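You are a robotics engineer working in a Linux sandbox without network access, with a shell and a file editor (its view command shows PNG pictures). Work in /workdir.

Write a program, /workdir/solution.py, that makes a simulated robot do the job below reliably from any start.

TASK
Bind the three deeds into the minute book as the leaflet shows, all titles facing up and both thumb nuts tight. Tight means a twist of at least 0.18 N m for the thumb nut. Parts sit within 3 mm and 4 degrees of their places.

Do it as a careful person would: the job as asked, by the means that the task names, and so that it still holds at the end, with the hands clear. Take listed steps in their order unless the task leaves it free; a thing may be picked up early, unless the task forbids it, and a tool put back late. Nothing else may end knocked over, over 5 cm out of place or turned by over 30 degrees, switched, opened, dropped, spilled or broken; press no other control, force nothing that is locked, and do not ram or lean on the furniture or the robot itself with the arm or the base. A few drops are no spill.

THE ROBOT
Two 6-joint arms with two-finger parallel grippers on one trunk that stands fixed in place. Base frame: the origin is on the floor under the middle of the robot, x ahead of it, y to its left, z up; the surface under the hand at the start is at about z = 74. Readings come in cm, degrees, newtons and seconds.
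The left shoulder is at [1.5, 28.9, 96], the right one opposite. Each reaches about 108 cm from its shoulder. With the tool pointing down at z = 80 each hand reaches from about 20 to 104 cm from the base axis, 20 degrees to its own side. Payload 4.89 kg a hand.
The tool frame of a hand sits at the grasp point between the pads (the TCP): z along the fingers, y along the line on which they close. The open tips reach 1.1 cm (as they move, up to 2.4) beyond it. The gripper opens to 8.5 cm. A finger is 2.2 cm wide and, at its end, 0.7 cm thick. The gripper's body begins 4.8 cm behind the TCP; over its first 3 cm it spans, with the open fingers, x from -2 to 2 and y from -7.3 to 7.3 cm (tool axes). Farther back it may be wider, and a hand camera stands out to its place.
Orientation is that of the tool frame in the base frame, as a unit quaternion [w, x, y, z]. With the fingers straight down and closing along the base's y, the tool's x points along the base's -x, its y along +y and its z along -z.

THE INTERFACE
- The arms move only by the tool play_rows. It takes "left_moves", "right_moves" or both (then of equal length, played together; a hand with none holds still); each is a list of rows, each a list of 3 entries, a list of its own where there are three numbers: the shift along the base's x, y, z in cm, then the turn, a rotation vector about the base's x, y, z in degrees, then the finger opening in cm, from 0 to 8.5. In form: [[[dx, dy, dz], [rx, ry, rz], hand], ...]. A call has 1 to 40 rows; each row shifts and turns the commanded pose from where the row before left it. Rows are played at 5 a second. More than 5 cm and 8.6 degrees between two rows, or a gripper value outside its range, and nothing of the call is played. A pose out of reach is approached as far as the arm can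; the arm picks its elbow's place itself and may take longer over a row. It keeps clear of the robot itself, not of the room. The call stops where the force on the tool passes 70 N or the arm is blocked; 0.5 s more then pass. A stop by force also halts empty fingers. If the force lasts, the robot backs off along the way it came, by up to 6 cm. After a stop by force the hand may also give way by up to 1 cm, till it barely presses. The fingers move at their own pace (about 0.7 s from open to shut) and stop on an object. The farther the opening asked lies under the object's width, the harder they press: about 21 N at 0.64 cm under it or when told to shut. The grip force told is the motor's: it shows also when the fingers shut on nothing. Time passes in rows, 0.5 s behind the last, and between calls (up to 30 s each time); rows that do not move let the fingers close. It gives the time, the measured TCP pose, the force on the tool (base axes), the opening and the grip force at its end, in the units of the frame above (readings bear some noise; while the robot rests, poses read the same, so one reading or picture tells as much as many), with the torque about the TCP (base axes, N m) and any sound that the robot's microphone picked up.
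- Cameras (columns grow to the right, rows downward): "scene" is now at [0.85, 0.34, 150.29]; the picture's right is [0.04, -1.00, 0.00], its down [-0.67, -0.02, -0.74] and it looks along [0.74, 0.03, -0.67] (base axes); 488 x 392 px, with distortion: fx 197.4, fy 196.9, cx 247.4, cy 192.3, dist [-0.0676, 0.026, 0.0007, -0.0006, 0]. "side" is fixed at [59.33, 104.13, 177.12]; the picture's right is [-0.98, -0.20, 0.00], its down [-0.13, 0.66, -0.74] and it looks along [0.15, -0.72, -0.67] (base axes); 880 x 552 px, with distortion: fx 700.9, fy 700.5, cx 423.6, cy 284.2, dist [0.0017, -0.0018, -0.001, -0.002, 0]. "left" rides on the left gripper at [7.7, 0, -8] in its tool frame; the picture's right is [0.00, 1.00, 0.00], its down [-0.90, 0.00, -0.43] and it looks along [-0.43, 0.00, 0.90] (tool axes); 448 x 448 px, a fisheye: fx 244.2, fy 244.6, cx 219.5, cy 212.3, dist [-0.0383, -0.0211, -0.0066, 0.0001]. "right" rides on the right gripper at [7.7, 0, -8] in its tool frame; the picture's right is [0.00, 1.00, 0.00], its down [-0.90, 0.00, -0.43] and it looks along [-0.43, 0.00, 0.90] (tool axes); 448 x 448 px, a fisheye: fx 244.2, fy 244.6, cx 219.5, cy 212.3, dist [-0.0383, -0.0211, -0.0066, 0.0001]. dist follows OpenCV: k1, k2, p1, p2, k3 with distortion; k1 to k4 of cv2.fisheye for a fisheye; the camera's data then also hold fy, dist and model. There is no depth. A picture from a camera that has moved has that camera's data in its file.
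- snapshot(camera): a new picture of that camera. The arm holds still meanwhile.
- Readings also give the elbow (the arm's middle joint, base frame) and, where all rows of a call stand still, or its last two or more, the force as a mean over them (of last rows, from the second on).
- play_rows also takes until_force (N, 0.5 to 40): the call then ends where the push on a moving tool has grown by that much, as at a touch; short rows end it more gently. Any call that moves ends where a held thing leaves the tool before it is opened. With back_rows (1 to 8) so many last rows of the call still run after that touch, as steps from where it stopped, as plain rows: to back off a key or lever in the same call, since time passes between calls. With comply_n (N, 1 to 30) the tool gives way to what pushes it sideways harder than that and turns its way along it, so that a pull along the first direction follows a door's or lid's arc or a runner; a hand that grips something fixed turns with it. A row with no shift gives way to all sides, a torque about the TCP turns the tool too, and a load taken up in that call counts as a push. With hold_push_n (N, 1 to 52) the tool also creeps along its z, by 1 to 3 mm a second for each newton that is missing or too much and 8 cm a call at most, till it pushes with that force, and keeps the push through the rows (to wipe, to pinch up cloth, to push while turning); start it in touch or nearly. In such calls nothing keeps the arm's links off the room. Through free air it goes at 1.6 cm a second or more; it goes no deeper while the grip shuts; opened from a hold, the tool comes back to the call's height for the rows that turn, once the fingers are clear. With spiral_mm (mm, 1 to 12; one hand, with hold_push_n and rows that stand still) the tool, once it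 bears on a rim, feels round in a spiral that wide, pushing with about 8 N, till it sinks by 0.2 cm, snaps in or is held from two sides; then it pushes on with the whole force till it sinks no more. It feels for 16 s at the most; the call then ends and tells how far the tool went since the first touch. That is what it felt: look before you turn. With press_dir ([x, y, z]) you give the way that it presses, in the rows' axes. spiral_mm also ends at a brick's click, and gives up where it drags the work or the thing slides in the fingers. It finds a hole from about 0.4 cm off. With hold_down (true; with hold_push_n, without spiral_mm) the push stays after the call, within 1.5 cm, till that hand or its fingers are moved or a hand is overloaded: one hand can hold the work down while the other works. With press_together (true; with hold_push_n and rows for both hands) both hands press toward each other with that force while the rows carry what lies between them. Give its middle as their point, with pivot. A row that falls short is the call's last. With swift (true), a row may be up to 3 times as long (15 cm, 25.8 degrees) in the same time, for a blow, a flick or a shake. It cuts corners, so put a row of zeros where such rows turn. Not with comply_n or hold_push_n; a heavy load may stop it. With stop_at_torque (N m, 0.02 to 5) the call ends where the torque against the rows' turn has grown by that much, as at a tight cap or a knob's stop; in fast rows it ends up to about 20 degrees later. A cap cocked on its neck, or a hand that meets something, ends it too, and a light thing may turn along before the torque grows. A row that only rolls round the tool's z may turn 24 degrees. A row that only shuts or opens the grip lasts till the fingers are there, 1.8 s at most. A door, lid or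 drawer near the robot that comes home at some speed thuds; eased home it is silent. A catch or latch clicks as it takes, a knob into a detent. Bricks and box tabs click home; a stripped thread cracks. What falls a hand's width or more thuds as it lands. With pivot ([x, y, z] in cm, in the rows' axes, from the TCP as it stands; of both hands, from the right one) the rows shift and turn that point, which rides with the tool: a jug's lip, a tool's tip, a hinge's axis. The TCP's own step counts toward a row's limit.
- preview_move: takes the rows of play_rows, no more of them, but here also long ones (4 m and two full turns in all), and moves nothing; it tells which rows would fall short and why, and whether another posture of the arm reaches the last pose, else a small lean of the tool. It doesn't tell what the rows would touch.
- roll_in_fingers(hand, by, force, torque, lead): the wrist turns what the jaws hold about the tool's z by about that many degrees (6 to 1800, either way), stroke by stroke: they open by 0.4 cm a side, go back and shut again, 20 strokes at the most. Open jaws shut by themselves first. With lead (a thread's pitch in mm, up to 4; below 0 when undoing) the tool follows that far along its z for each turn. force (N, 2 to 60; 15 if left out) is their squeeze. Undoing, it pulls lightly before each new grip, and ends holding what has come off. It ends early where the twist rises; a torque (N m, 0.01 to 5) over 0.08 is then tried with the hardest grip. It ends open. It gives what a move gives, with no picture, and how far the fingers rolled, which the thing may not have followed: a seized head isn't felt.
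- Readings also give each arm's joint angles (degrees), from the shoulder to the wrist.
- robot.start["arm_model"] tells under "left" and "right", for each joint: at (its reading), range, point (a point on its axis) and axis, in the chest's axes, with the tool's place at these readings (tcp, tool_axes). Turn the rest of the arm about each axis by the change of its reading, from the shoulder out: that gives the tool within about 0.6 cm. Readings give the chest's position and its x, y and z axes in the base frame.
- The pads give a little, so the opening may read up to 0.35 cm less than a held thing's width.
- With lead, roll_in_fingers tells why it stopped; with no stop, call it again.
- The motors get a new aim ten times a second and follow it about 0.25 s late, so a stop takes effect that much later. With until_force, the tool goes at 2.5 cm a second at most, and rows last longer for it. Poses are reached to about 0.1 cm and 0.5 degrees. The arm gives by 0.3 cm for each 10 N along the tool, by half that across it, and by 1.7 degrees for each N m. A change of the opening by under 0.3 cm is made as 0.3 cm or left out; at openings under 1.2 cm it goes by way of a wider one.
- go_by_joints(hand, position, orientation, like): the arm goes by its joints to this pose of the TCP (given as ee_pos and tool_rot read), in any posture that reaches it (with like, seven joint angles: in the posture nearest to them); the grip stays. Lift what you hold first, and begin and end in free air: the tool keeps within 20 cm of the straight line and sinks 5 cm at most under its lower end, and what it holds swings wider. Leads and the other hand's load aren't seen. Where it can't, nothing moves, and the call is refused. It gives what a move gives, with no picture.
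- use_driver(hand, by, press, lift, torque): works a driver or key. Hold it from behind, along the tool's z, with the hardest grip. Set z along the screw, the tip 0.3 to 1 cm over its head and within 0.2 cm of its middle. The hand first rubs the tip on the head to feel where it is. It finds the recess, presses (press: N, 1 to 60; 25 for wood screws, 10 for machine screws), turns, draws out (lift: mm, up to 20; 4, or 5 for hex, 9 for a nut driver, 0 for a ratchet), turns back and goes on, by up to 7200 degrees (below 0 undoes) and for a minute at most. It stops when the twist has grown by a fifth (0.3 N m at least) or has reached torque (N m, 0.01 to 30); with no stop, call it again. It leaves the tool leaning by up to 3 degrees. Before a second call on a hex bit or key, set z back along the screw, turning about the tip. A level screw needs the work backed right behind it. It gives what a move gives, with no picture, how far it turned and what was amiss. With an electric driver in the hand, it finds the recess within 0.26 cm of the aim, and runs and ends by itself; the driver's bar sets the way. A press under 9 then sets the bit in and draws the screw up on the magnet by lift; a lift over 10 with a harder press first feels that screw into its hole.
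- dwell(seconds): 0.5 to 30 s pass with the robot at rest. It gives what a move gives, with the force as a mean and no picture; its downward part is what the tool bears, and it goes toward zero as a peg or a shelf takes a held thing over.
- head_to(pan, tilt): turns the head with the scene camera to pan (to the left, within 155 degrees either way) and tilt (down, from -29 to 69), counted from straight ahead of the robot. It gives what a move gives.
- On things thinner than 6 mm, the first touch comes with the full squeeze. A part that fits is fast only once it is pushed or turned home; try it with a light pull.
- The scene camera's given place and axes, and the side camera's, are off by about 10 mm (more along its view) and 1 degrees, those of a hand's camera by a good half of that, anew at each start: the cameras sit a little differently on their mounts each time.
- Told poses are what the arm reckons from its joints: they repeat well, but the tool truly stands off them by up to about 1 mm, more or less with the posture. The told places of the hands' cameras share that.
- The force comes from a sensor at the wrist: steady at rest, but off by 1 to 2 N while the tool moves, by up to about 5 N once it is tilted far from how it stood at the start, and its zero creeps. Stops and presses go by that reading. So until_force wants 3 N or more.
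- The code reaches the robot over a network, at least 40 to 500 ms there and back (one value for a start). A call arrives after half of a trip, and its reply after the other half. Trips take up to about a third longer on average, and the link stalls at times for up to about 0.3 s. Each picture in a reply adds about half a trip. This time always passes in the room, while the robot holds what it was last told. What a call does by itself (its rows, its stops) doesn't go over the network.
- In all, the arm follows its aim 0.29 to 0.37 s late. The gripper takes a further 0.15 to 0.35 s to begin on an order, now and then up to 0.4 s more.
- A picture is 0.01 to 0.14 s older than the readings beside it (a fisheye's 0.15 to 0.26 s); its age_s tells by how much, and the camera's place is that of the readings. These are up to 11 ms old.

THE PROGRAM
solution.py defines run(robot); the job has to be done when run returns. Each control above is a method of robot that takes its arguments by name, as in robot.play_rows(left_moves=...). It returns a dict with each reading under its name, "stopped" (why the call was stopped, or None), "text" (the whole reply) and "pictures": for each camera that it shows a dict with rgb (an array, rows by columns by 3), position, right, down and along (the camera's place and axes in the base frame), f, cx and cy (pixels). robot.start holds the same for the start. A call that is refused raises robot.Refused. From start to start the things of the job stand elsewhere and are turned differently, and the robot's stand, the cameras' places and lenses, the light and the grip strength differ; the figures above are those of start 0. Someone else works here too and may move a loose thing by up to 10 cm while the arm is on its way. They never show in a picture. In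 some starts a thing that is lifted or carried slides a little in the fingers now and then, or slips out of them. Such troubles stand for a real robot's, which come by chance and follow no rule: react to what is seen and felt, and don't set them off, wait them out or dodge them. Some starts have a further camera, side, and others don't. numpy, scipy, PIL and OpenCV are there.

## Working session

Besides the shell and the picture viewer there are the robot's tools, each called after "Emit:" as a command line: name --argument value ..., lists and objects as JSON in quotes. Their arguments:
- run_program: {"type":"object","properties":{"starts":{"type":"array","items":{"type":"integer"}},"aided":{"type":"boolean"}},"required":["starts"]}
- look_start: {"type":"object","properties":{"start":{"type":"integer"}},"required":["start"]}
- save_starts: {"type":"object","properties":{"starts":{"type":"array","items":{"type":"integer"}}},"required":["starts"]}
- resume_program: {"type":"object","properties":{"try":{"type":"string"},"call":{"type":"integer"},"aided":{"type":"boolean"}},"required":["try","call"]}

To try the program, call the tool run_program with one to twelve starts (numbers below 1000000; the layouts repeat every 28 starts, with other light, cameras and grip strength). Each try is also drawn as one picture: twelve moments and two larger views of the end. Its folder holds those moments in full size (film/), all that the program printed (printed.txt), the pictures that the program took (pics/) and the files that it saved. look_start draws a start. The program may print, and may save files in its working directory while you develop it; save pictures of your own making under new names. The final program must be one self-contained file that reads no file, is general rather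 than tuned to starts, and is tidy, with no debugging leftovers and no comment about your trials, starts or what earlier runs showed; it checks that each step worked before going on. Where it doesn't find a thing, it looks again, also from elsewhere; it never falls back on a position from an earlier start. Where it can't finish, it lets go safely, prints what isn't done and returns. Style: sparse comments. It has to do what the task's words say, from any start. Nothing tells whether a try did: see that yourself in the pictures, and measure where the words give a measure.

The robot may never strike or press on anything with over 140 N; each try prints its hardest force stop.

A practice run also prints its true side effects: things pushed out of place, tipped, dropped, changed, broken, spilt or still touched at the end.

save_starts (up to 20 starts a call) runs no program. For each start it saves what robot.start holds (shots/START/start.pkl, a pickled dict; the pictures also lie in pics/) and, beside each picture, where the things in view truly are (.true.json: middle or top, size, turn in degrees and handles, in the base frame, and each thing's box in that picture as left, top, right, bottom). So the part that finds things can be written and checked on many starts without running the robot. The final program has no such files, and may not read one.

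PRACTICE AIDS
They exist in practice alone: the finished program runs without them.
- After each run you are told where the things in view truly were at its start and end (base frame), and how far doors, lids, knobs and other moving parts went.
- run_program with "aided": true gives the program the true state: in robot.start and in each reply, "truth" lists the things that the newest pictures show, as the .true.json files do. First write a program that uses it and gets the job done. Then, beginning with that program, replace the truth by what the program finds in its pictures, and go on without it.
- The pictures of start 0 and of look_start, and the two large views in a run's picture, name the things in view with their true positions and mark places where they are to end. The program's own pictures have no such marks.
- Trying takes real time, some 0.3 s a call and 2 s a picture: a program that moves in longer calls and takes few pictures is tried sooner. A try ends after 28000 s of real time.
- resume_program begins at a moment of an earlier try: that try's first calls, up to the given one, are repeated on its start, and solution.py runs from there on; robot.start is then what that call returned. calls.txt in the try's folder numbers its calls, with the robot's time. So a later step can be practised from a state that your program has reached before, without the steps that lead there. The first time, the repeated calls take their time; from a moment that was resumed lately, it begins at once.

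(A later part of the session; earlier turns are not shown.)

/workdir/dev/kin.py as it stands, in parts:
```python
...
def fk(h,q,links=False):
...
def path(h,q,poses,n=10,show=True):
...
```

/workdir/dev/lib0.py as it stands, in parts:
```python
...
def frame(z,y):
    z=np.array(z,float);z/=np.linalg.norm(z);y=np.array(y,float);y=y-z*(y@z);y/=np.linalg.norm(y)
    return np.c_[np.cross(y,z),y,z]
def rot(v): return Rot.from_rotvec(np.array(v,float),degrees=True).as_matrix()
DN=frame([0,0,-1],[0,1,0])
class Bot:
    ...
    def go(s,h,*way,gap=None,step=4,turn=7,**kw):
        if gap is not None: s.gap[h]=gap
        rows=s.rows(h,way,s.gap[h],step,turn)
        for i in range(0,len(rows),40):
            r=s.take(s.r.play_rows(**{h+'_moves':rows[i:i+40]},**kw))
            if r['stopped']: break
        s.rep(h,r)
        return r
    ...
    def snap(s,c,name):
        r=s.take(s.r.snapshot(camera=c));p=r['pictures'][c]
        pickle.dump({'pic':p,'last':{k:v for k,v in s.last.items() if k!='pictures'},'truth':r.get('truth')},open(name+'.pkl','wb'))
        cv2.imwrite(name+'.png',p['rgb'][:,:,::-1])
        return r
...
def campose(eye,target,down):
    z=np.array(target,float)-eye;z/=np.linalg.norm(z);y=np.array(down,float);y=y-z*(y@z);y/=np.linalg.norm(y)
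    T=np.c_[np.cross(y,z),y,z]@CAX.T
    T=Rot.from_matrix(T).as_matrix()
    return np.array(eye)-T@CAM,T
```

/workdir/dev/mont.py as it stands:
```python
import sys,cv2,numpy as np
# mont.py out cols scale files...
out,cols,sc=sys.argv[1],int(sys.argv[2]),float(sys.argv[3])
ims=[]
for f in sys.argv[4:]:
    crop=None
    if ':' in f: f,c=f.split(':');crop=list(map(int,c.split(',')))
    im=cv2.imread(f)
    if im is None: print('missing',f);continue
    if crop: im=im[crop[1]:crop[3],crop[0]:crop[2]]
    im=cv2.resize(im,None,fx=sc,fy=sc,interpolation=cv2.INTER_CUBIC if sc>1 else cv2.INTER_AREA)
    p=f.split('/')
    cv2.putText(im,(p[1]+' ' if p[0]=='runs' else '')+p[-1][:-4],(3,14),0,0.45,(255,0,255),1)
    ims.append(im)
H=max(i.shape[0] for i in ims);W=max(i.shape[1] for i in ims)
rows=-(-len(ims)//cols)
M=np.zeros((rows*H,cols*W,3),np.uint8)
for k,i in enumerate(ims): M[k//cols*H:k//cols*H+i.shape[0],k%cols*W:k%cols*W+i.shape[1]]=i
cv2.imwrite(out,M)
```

View /workdir/w/a.png

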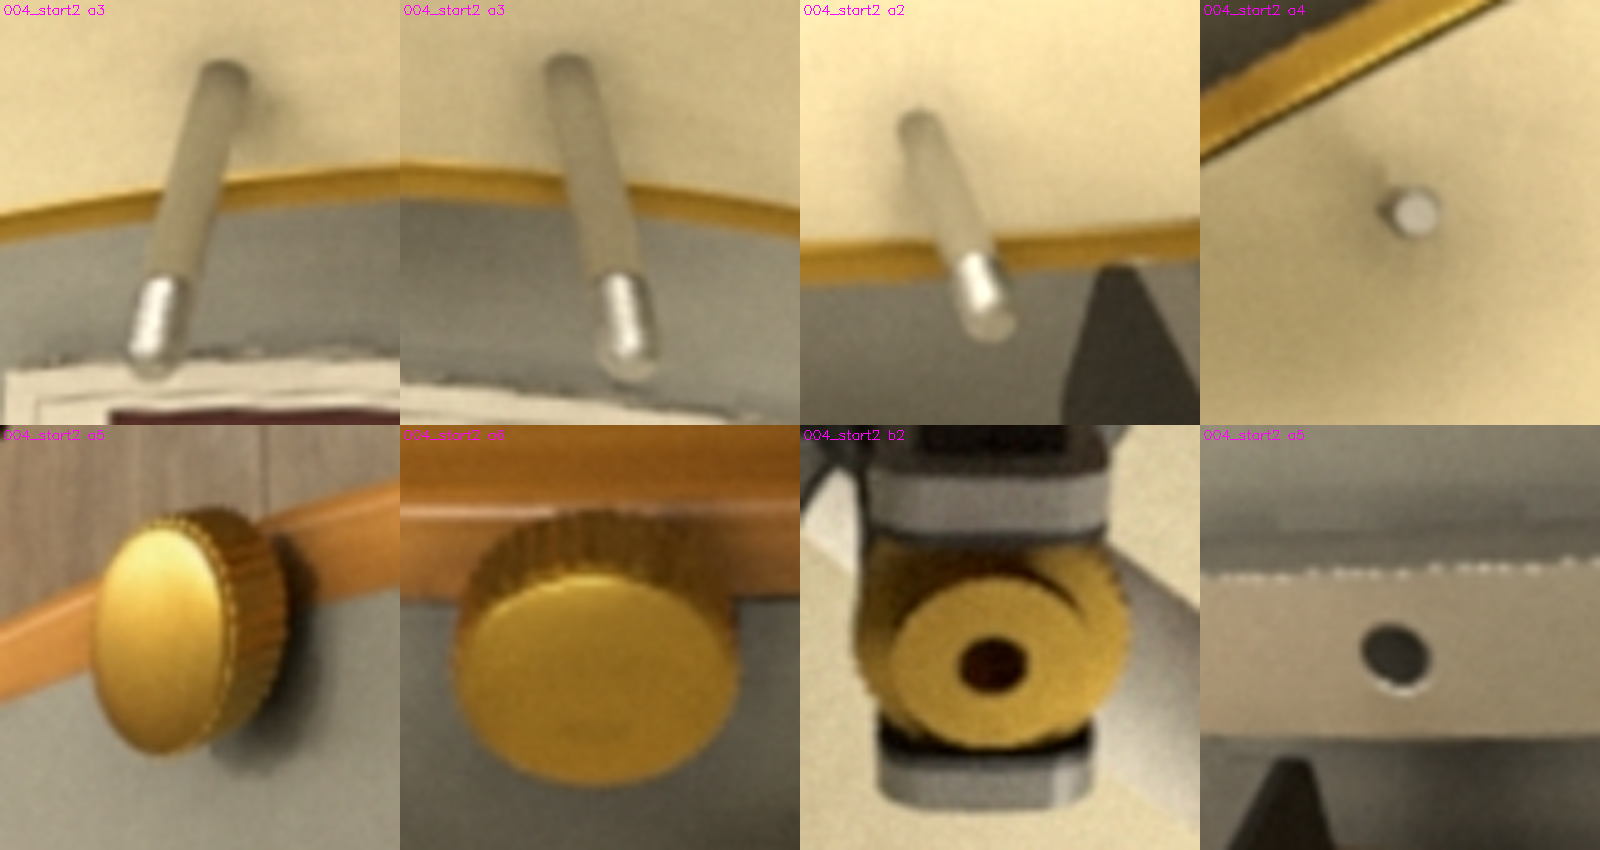

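View /workdir/w/b.png

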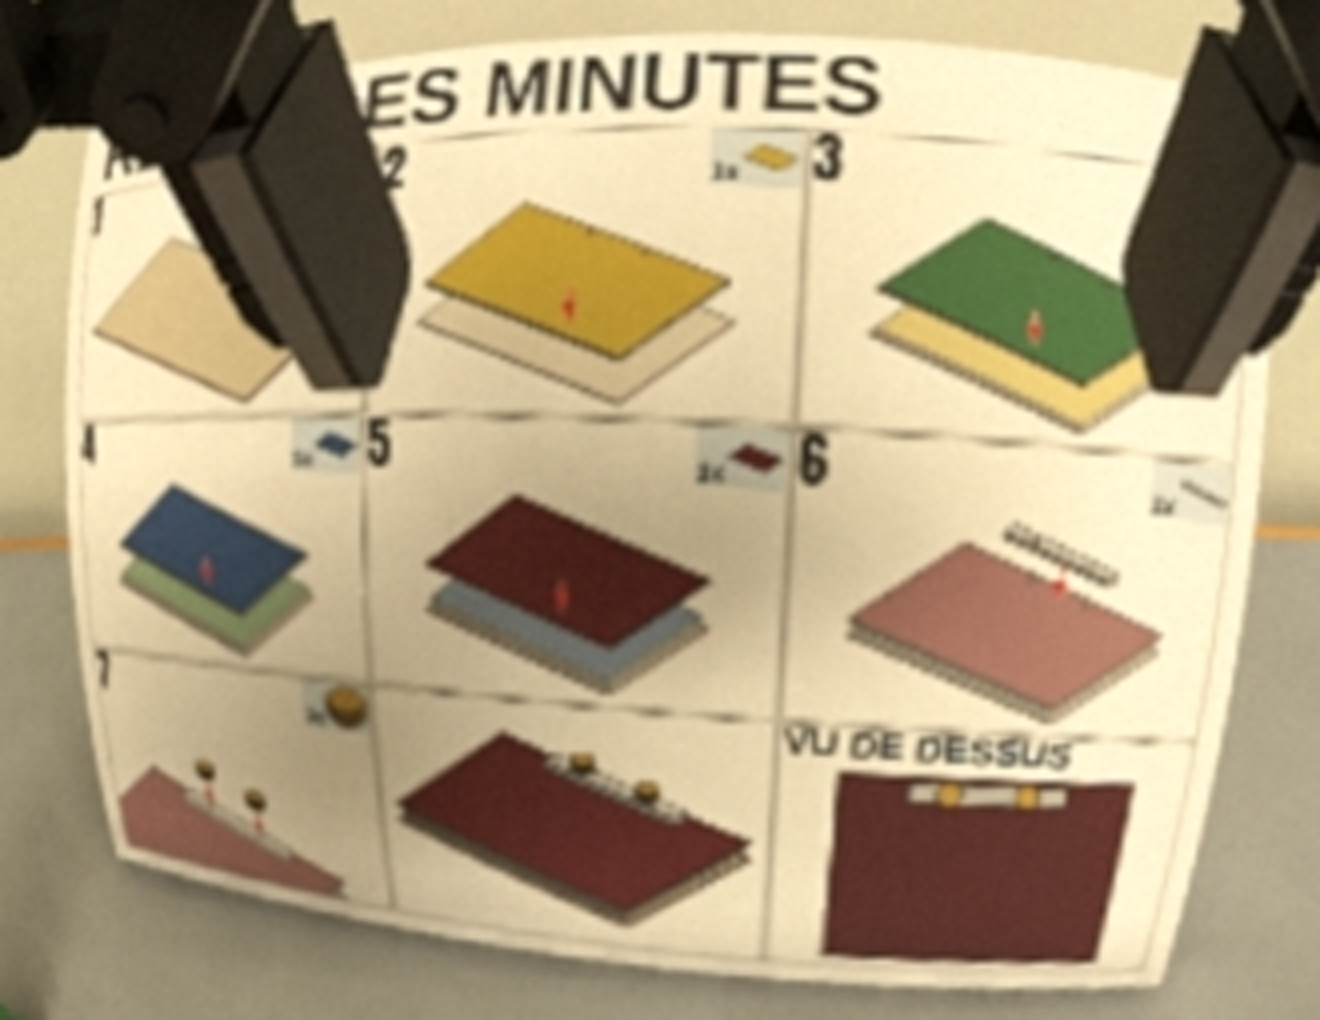

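```bash
cd /workdir; cat > dev/ik0.py <<'EOF'
def ik(h,P,T,flip=1):
    M=np.array([1,-1 if h=='left' else 1,1.])
    x,z=T[:,0]*M,T[:,2]*M
    W=np.array(P)*M-24.2*z-[6,-42,96]
    j1=np.arctan2(W[1],W[0])-np.arcsin(min(1,13.4/np.hypot(W[0],W[1])))
    f,a=np.array([np.cos(j1),np.sin(j1),0]),np.array([-np.sin(j1),np.cos(j1),0])
    j6=flip*np.arccos(np.clip(z@a,-1,1))
    pn=np.arctan2(flip*z@f,flip*z[2])-np.pi/2
    n=np.sin(pn)*f+[0,0,np.cos(pn)]
    w=W-10*n
    r=np.hypot(w@f,w[2])
    j4=np.arccos(np.clip((r*r-42.5**2-39.2**2)/(2*42.5*39.2),-1,1))
    j2=np.arctan2(w@f,w[2])-np.arctan2(39.2*np.sin(j4),42.5+39.2*np.cos(j4))
    j5=(j2+j4+np.pi/2-pn+1.3)%(2*np.pi)-1.3
    j7=np.arctan2(np.cross(-n,x)@z,-n@x)
    return np.degrees([j1,j2,0,j4,j5,j6,j7]),81.7-r,(w-13.4*a+[6,-42,96])*M
EOF
cat > dev/lay.py <<'EOF'
import json,glob,numpy as np
def layout(L):
    th={'nuts':[]}
    for s in (L,L+28,L+56):
      for f in glob.glob(f'/workdir/shots/{s}/pics/*.true.json'):
        for t in json.load(open(f))['things']:
            if t['name']=='thumb nut':
                if all(np.hypot(*(np.array(t['centre'])-n)[:2])>1 for n in th['nuts']): th['nuts'].append(np.array(t['centre']))
            else: th[t['name'].split()[0]]=(np.array(t['centre']),t['yaw'])
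    if 'back' not in th: th['back']=(np.array([81.3,27.0,81.2]),-88)
    return th
EOF
cat > dev/t1.py <<'EOF'
import sys;sys.path.insert(0,'/workdir/dev')
exec(open('/workdir/dev/lib0.py').read());exec(open('/workdir/dev/ik0.py').read())
from lay import layout
from kin import fk
for h in('left','right'):
  for fl in(1,-1):
    P,T=np.array([70,10,90.]),rot([20,-50,30])@DN
    q=ik(h,P,T,fl)[0];p,t=fk(h,q);print(q.round(0),(p-P).round(2),np.abs(t-T).max().round(3))
for L in range(28):
    th=layout(L);c,yaw=th['back'];B=rot([0,0,yaw+90]);out='%2d '%L
    for k,h in(('yellow','right'),('blue','right'),('green','left'),('red','left')):
        d,y=th[k];y=(y+90)%180-90;best=None
        for al in range(-20,21):
            Td=rot([0,0,y])@rot([0,-al,0])@DN
            m1=ik(h,[d[0],d[1],95],Td)[1]
            s=1 if h=='right' else -1
            Tp=B@rot([0,5,0])@rot([0,0,-s*al])@frame([1,0,0],[0,0,s])
            m2=min(ik(h,np.r_[(c+B@[-9.3,0,0])[:2],z],Tp,-1)[1] for z in(82,87))
            if best is None or min(m1,m2)>best[0]: best=(min(m1,m2),al)
        out+=' %s %.1f a=%d'%(k[0],*best)
    post=np.r_[(c+B@[9.3,0,0])[:2],83.5]
    out+=' | bar'
    for lean,t in((0,0),(30,0),(45,0),(60,0),(45,5),(60,5)):
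        out+=' %.1f'%max(ik(h,post-2.0*T[:,2]+[0,0,1],T)[1] for h,s in(('left',1),('right',-1)) for T in [B@rot([0,-t,0])@rot([-s*lean,0,0])@rot([0,0,90*s])@DN])
    print(out)
EOF
python3 dev/t1.py
```

```text
[ 30.  41.   0.  95. 162. 138.  51.] [-0. -0. -0.] 0.0
[  30.   56.    0.   49.  -48. -138. -129.] [-0.   -0.01 -0.  ] 0.0
[ 27.  45.   0.  94. 192.  81.  -1.] [ 0.01  0.01 -0.  ] 0.0
[ 27.  46.   0.  63. -18. -81. 179.] [0.01 0.02 0.01] 0.0
 0  y 12.6 a=3 b 12.1 a=5 g 18.4 a=17 r 18.4 a=16 | bar -6.3 -2.2 0.3 1.6 1.6 2.4
 1  y 7.0 a=-2 b 5.4 a=2 g 22.5 a=20 r 22.5 a=20 | bar 2.1 5.2 6.0 6.2 7.8 7.6
 2  y 4.8 a=-11 b 2.3 a=-5 g 20.7 a=20 r 17.7 a=20 | bar 7.5 9.2 9.4 8.8 11.2 10.2
 3  y 8.1 a=-1 b 5.4 a=6 g 16.6 a=20 r 15.5 a=20 | bar 1.1 4.1 4.9 5.1 6.7 6.4
 4  y 16.9 a=-4 b 15.4 a=0 g 12.2 a=20 r 13.4 a=20 | bar -0.8 3.1 4.4 5.8 6.0 6.6
 5  y 0.9 a=-1 b -0.2 a=3 g 17.1 a=20 r 14.2 a=20 | bar -2.4 0.5 1.4 1.6 3.1 2.9
 6  y 8.6 a=-10 b 7.6 a=-8 g 20.1 a=20 r 19.7 a=20 | bar -1.1 1.1 1.6 1.4 3.4 2.8
 7  y 5.0 a=-11 b 4.8 a=-11 g 18.8 a=20 r 17.3 a=20 | bar -1.2 0.4 0.6 0.0 2.4 1.5
 8  y 1.7 a=-1 b 0.1 a=3 g 22.4 a=20 r 23.3 a=20 | bar 8.1 10.2 10.5 10.1 12.4 11.5
 9  y 5.8 a=-17 b 3.5 a=-9 g 10.9 a=20 r 6.7 a=20 | bar 2.3 4.1 4.3 3.8 6.1 5.3
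10  y 3.2 a=-1 b 1.1 a=5 g 21.4 a=20 r 16.4 a=20 | bar 2.7 5.2 5.8 5.7 7.6 7.1
11  y 7.5 a=-1 b 7.0 a=1 g 13.5 a=20 r 11.7 a=20 | bar -3.8 -0.7 0.2 0.4 1.9 1.8
12  y 17.8 a=-5 b 16.0 a=0 g 17.6 a=20 r 17.0 a=20 | bar -5.3 1.1 3.7 5.1 5.0 5.9
13  y 6.0 a=-11 b 3.3 a=-3 g 21.6 a=20 r 16.6 a=20 | bar 3.8 5.6 5.9 5.4 7.8 6.9
14  y 11.5 a=-1 b 10.0 a=3 g 25.0 a=20 r 25.3 a=20 | bar 6.2 10.5 11.9 12.6 13.6 13.9
15  y 7.9 a=13 b 6.1 a=17 g 23.7 a=17 r 22.6 a=20 | bar 0.3 4.5 5.9 6.7 7.6 7.9
16  y 3.0 a=-3 b 3.3 a=-3 g 10.2 a=20 r 7.5 a=20 | bar -4.8 -2.7 -2.2 -2.3 -0.4 -0.9
17  y 11.7 a=13 b 11.6 a=14 g 18.3 a=20 r 19.4 a=20 | bar -2.8 1.5 3.7 5.1 5.1 5.9
18  y 2.2 a=-4 b -0.2 a=2 g 19.4 a=20 r 15.9 a=20 | bar -0.3 2.3 3.0 3.0 4.7 4.4
19  y 3.0 a=-4 b 2.5 a=-2 g 22.6 a=20 r 22.7 a=20 | bar 5.5 7.7 8.1 7.8 9.9 9.2
20  y 3.6 a=-5 b 1.7 a=1 g 18.8 a=20 r 18.8 a=20 | bar 3.3 5.3 5.7 5.3 7.5 6.7
21  y 11.1 a=1 b 9.9 a=5 g 24.0 a=20 r 23.4 a=20 | bar 3.8 8.4 9.9 10.7 11.6 12.0
22  y 4.4 a=-2 b 2.9 a=2 g 11.8 a=20 r 10.7 a=20 | bar -3.7 -1.5 -1.0 -1.2 0.8 0.2
23  y 6.4 a=1 b 4.5 a=6 g 15.7 a=20 r 15.0 a=20 | bar 1.1 4.0 4.8 5.0 6.6 6.3
24  y 9.1 a=6 b 7.5 a=10 g 22.2 a=16 r 20.9 a=19 | bar -2.3 1.7 3.0 3.7 4.7 4.9
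25  y 13.9 a=8 b 14.6 a=6 g 17.5 a=20 r 15.7 a=20 | bar -4.7 1.6 4.1 5.5 5.5 6.3
26  y 16.9 a=-5 b 15.4 a=-1 g 12.5 a=20 r 12.8 a=20 | bar -2.0 1.6 4.0 5.5 5.3 6.2
27  y 4.6 a=11 b 4.6 a=11 g 20.1 a=20 r 21.5 a=18 | bar -2.8 1.0 2.2 2.8 3.9 4.1
```

```bash
cd /workdir; cat > dev/e3.py <<'EOF'
def run(robot):
    b=Bot(robot)
    px,py=88.8,28.8
    def tb(): 
        b.snap('left','tmp');print('   board',b.truth['back board'][-1])
    b.go('left',([60,29,100],DN))
    b.go('left',campose([57,18,84],[68,14,79],[0,0,1]));b.snap('left','a1')
    b.go('left',([60,29,100],DN))
    b.go('left',([76,18,88],DN),([76,18,83],DN),gap=2);b.snap('left','a2')
    b.go('left',([76,29,100],DN),gap=8.5)
    k=0
    for P,T in (([84,29,101],DN),([84,29,92],DN),([84,24,101],rot([0,0,70])@DN),([76,29,101],rot([0,0,140])@DN),([80,29,99],rot([0,-35,0])@rot([0,0,165])@DN),([90,29,92],rot([0,-50,0])@rot([0,0,165])@DN),([80,29,104],rot([0,0,80])@DN),([80,29,104],DN),([80,33,101],rot([0,0,-80])@DN),([88,29,98],rot([0,-25,0])@DN)):
        b.go('left',(P,T));b.snap('left','c%d'%k);k+=1
    b.go('left',([px,py,95],DN),gap=0)
    b.go('left',([px,py,83.5],DN));tb()
    r=b.go('left',([px,py-6,83.5],DN),until_force=12,step=.3);tb()
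    b.go('left',([px,py,83.5],DN));tb()
    r=b.go('left',([px,py+6,83.5],DN),until_force=12,step=.3);tb()
    b.go('left',([px,py,83.5],DN),([px,py,90],DN),([px+3,py+4,90],DN),([px+3,py+4,83.5],DN));tb()
    r=b.go('left',([px-4,py+4,83.5],DN),until_force=25,step=.3);tb()
    b.go('left',([px+3,py+4,83.5],DN),([px+3,py+4,90],DN),([px-3,py+4,90],DN),([px-3,py+4,83.5],DN));tb()
    r=b.go('left',([px+3,py+4,83.5],DN),until_force=25,step=.3);tb()
    b.go('left',([px-3,py+4,83.5],DN),([px-3,py+4,95],DN));tb()
    b.go('left',([84,29,92],DN),gap=8.5);b.snap('left','d')
EOF
cat dev/lib0.py dev/e3.py > solution.py
```

```text
(no output)
```

Emit:
run_program --starts '[2]' --aided true

```text
start 2: the program ran to its end; ended at 63 s after 48 calls; force stops 0; side effects: none; picture: runs/006_start2/film.png
truly, at the start (base frame, cm): yellow punched deed middle [75.4, -2.9, 85.5], turned -5.0 degrees; green punched deed middle [81.1, 58.4, 85.5], turned 177.0 degrees; blue punched deed middle [76.2, 6.1, 85.5], turned -5.0 degrees; red book cover middle [81.5, 67.4, 86.0], turned 177.0 degrees; clamp bar middle [63.9, 30.1, 74.5], turned -86.0 degrees; thumb nut middle [73.7, 48.6, 74.8], turned -57.0 degrees; thumb nut middle [58.2, 20.3, 74.8], turned -66.0 degrees; deed holder middle [75.8, 1.6, 77.0], turned -95.0 degrees; back board middle [79.5, 28.6, 81.2], turned -89.0 degrees
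truly, at the end (base frame, cm): yellow punched deed middle [75.4, -2.9, 85.5], turned -5.0 degrees; green punched deed middle [81.1, 58.4, 85.5], turned 177.0 degrees; blue punched deed middle [76.2, 6.1, 85.5], turned -5.0 degrees; red book cover middle [81.5, 67.4, 86.0], turned 177.0 degrees; clamp bar middle [63.9, 30.1, 74.5], turned -86.0 degrees; thumb nut middle [73.7, 48.6, 74.8], turned -57.0 degrees; thumb nut middle [58.2, 20.3, 74.8], turned -66.0 degrees; back board middle [79.6, 28.7, 81.2], turned -89.0 degrees; leaflet middle [113.3, 34.9, 87.3], turned -95.0 degrees; deed holder middle [75.8, 1.6, 77.0], turned -95.0 degrees; deed holder middle [81.3, 62.9, 77.0], turned -93.0 degrees
81.2], 'size': [30.7, 22.0, 4.4], 'yaw': -89.0, 'tilt': 0, 'foot_top_z': [79.0, 83.4]}
t=45.4 left [88.82 28.79 83.47] z [ 0.002 -0.008 -1.   ] F [0.2, -0.1, 0.0] M [0.03, 0.01, -0.01] gap 0.0 31.3 None []
   board {'name': 'back board', 'centre': [79.5, 28.5, 81.2], 'size': [30.7, 22.0, 4.4], 'yaw': -89.0, 'tilt': 0, 'foot_top_z': [79.0, 83.4]}
t=48.7 left [88.78 31.28 83.5 ] z [ 0.    -0.006 -1.   ] F [0.1, -1.7, -0.5] M [0.0, 0.05, -0.01] gap 0.0 31.0 stopped in row 13 (left hand): the force on the tool changed by as much as was asked; the commanded pose now lies on the row's line, as far along as the tool got []
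   board {'name': 'back board', 'centre': [79.5, 28.7, 81.2], 'size': [30.7, 22.0, 4.4], 'yaw': -89.0, 'tilt': 0, 'foot_top_z': [79.0, 83.4]}
t=51.0 left [91.81 32.81 83.49] z [-0.006  0.004 -1.   ] F [0.2, -0.1, 0.7] M [0.04, 0.02, 0.02] gap 0.0 31.0 None []
   board {'name': 'back board', 'centre': [79.5, 28.7, 81.2], 'size': [30.7, 22.0, 4.4], 'yaw': -89.0, 'tilt': 0, 'foot_top_z': [79.0, 83.4]}
t=54.1 left [89.84 32.81 83.84] z [ 0.024  0.004 -1.   ] F [2.6, 0.1, -1.0] M [-0.04, 0.0, 0.01] gap 0.0 29.4 stopped in row 12 (left hand): the force on the tool changed by as much as was asked; the commanded pose now lies on the row's line, as far along as the tool got []
   board {'name': 'back board', 'centre': [79.4, 28.7, 81.4], 'size': [30.7, 22.0, 4.4], 'yaw': -89.0, 'tilt': 1, 'foot_top_z': [79.0, 83.7]}
t=56.5 left [85.77 32.82 83.63] z [-0.004  0.002 -1.   ] F [-0.2, 0.2, 0.1] M [-0.01, -0.03, 0.0] gap 0.0 31.6 None []
   board {'name': 'back board', 'centre': [79.4, 28.7, 81.2], 'size': [30.7, 22.0, 4.4], 'yaw': -89.0, 'tilt': 0, 'foot_top_z': [79.0, 83.4]}
t=59.3 left [87.39 32.83 83.51] z [-0.016 -0.002 -1.   ] F [-5.2, 1.2, 0.9] M [0.01, 0.02, 0.02] gap 0.0 29.2 stopped in row 10 (left hand): the force on the tool changed by as much as was asked; the commanded pose now lies on the row's line, as far along as the tool got []
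   board {'name': 'back board', 'centre': [79.6, 28.7, 81.2], 'size': [30.7, 22.0, 4.4], 'yaw': -89.0, 'tilt': 0, 'foot_top_z': [79.0, 83.4]}
t=61.0 left [85.94 32.79 95.01] z [ 0.016 -0.    -1.   ] F [0.0, 0.2, 0.0] M [-0.03, 0.02, 0.0] gap 0.0 31.4 None []
   board {'name': 'back board', 'centre': [79.6, 28.7, 81.2], 'size': [30.7, 22.0, 4.4], 'yaw': -89.0, 'tilt': 0, 'foot_top_z': [79.0, 83.4]}
t=62.4 left [83.96 29.01 91.96] z [-0.002  0.002 -1.   ] F [-0.2, -0.3, 0.5] M [0.08, -0.04, 0.01] gap 8.53 0.1 None []
```

```bash
cd /workdir; R=runs/006_start2; cut -c1-150 $R/printed.txt; python3 dev/mont.py w/a.png 4 1 $R/a1.png $R/a2.png $R/c?.png; python3 dev/mont.py w/b.png 2 2 $R/a1.png $R/a2.png
```

```text
t=1.6 left [59.97 28.99 99.99] z [-0.002  0.002 -1.   ] F [0.1, 0.6, -0.1] M [-0.1, 0.01, 0.01] gap 8.53 0.2 None []
t=3.8 left [67.43 14.23 83.13] z [ 0.62  -0.224 -0.752] F [-0.6, -0.9, 0.7] M [0.09, 0.12, 0.12] gap 8.53 0.0 None []
t=6.2 left [ 59.94  29.04 100.  ] z [ 0.002 -0.004 -1.   ] F [0.3, 0.2, -0.4] M [-0.02, 0.03, 0.0] gap 8.53 0.0 None []
t=8.5 left [76.06 17.95 83.01] z [ 0.004  0.004 -1.   ] F [-0.1, 0.0, 0.1] M [0.01, -0.01, 0.01] gap 2.0 0.0 None []
t=10.7 left [75.97 29.04 99.94] z [-0.002 -0.002 -1.   ] F [-0.1, 0.1, 0.2] M [0.0, -0.03, -0.01] gap 8.53 0.0 None []
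t=12.1 left [ 84.02  28.95 101.01] z [-0.004  0.    -1.   ] F [0.1, 0.2, -0.4] M [-0.05, 0.0, 0.02] gap 8.53 0.0 None []
t=13.6 left [84.04 29.03 92.04] z [ 0.004  0.002 -1.   ] F [-0.1, -0.1, 0.1] M [0.02, -0.01, 0.0] gap 8.53 0.1 None []
t=16.8 left [ 84.02  24.01 100.92] z [ 0.003  0.002 -1.   ] F [0.1, 0.3, -0.4] M [-0.05, 0.03, 0.0] gap 8.53 0.2 None []
t=19.9 left [ 75.99  28.94 101.02] z [ 0.004  0.001 -1.   ] F [0.3, -0.3, 0.4] M [0.07, 0.04, 0.0] gap 8.53 0.1 None []
t=22.3 left [79.98 29.04 99.  ] z [ 0.571 -0.004 -0.821] F [-0.3, -0.4, 0.6] M [0.02, 0.07, 0.05] gap 8.53 0.0 None []
t=24.1 left [89.99 28.96 92.  ] z [ 0.764 -0.004 -0.645] F [-0.7, -1.0, 1.2] M [0.04, 0.16, 0.12] gap 8.53 0.0 None []
t=27.8 left [ 79.99  28.95 104.08] z [ 0.005 -0.009 -1.   ] F [0.1, 0.2, 0.2] M [-0.01, 0.03, -0.01] gap 8.53 0.0 None []
t=31.2 left [ 80.05  28.93 103.9 ] z [ 0.    -0.004 -1.   ] F [0.2, 0.2, 0.3] M [-0.02, 0.02, 0.01] gap 8.53 0.0 None []
t=34.5 left [ 80.02  33.05 101.06] z [ 0.003 -0.003 -1.   ] F [-0.3, -0.1, 0.4] M [0.04, -0.06, 0.0] gap 8.53 0.1 None []
t=37.9 left [88.1  28.93 97.94] z [ 0.422  0.006 -0.907] F [-0.3, -0.2, 0.9] M [0.01, 0.07, 0.04] gap 8.53 0.1 None []
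t=39.6 left [88.85 28.86 95.  ] z [ 0.004 -0.002 -1.   ] F [-0.1, -0.2, 0.5] M [0.04, 0.0, 0.0] gap 0.0 31.4 None []
t=41.0 left [88.73 28.78 83.51] z [-0.002 -0.002 -1.   ] F [0.0, 0.0, 0.3] M [0.01, 0.0, 0.01] gap 0.0 31.0 None []
   board {'name': 'back board', 'centre': [79.5, 28.6, 81.2], 'size': [30.7, 22.0, 4.4], 'yaw': -89.0, 'tilt': 0, 'foot_top_z': [79.0, 83.4]}
t=44.3 left [88.73 26.16 83.53] z [-0.002  0.004 -1.   ] F [0.1, 1.1, 0.2] M [0.02, 0.0, 0.01] gap 0.0 31.3 stopped in row 13 (left hand): the force o
   board {'name': 'back board', 'centre': [79.5, 28.5, 81.2], 'size': [30.7, 22.0, 4.4], 'yaw': -89.0, 'tilt': 0, 'foot_top_z': [79.0, 83.4]}
t=45.4 left [88.82 28.79 83.47] z [ 0.002 -0.008 -1.   ] F [0.2, -0.1, 0.0] M [0.03, 0.01, -0.01] gap 0.0 31.3 None []
   board {'name': 'back board', 'centre': [79.5, 28.5, 81.2], 'size': [30.7, 22.0, 4.4], 'yaw': -89.0, 'tilt': 0, 'foot_top_z': [79.0, 83.4]}
t=48.7 left [88.78 31.28 83.5 ] z [ 0.    -0.006 -1.   ] F [0.1, -1.7, -0.5] M [0.0, 0.05, -0.01] gap 0.0 31.0 stopped in row 13 (left hand): the forc
   board {'name': 'back board', 'centre': [79.5, 28.7, 81.2], 'size': [30.7, 22.0, 4.4], 'yaw': -89.0, 'tilt': 0, 'foot_top_z': [79.0, 83.4]}
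t=51.0 left [91.81 32.81 83.49] z [-0.006  0.004 -1.   ] F [0.2, -0.1, 0.7] M [0.04, 0.02, 0.02] gap 0.0 31.0 None []
   board {'name': 'back board', 'centre': [79.5, 28.7, 81.2], 'size': [30.7, 22.0, 4.4], 'yaw': -89.0, 'tilt': 0, 'foot_top_z': [79.0, 83.4]}
t=54.1 left [89.84 32.81 83.84] z [ 0.024  0.004 -1.   ] F [2.6, 0.1, -1.0] M [-0.04, 0.0, 0.01] gap 0.0 29.4 stopped in row 12 (left hand): the force
   board {'name': 'back board', 'centre': [79.4, 28.7, 81.4], 'size': [30.7, 22.0, 4.4], 'yaw': -89.0, 'tilt': 1, 'foot_top_z': [79.0, 83.7]}
t=56.5 left [85.77 32.82 83.63] z [-0.004  0.002 -1.   ] F [-0.2, 0.2, 0.1] M [-0.01, -0.03, 0.0] gap 0.0 31.6 None []
   board {'name': 'back board', 'centre': [79.4, 28.7, 81.2], 'size': [30.7, 22.0, 4.4], 'yaw': -89.0, 'tilt': 0, 'foot_top_z': [79.0, 83.4]}
t=59.3 left [87.39 32.83 83.51] z [-0.016 -0.002 -1.   ] F [-5.2, 1.2, 0.9] M [0.01, 0.02, 0.02] gap 0.0 29.2 stopped in row 10 (left hand): the force
   board {'name': 'back board', 'centre': [79.6, 28.7, 81.2], 'size': [30.7, 22.0, 4.4], 'yaw': -89.0, 'tilt': 0, 'foot_top_z': [79.0, 83.4]}
t=61.0 left [85.94 32.79 95.01] z [ 0.016 -0.    -1.   ] F [0.0, 0.2, 0.0] M [-0.03, 0.02, 0.0] gap 0.0 31.4 None []
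   board {'name': 'back board', 'centre': [79.6, 28.7, 81.2], 'size': [30.7, 22.0, 4.4], 'yaw': -89.0, 'tilt': 0, 'foot_top_z': [79.0, 83.4]}
t=62.4 left [83.96 29.01 91.96] z [-0.002  0.002 -1.   ] F [-0.2, -0.3, 0.5] M [0.08, -0.04, 0.01] gap 8.53 0.1 None []
```

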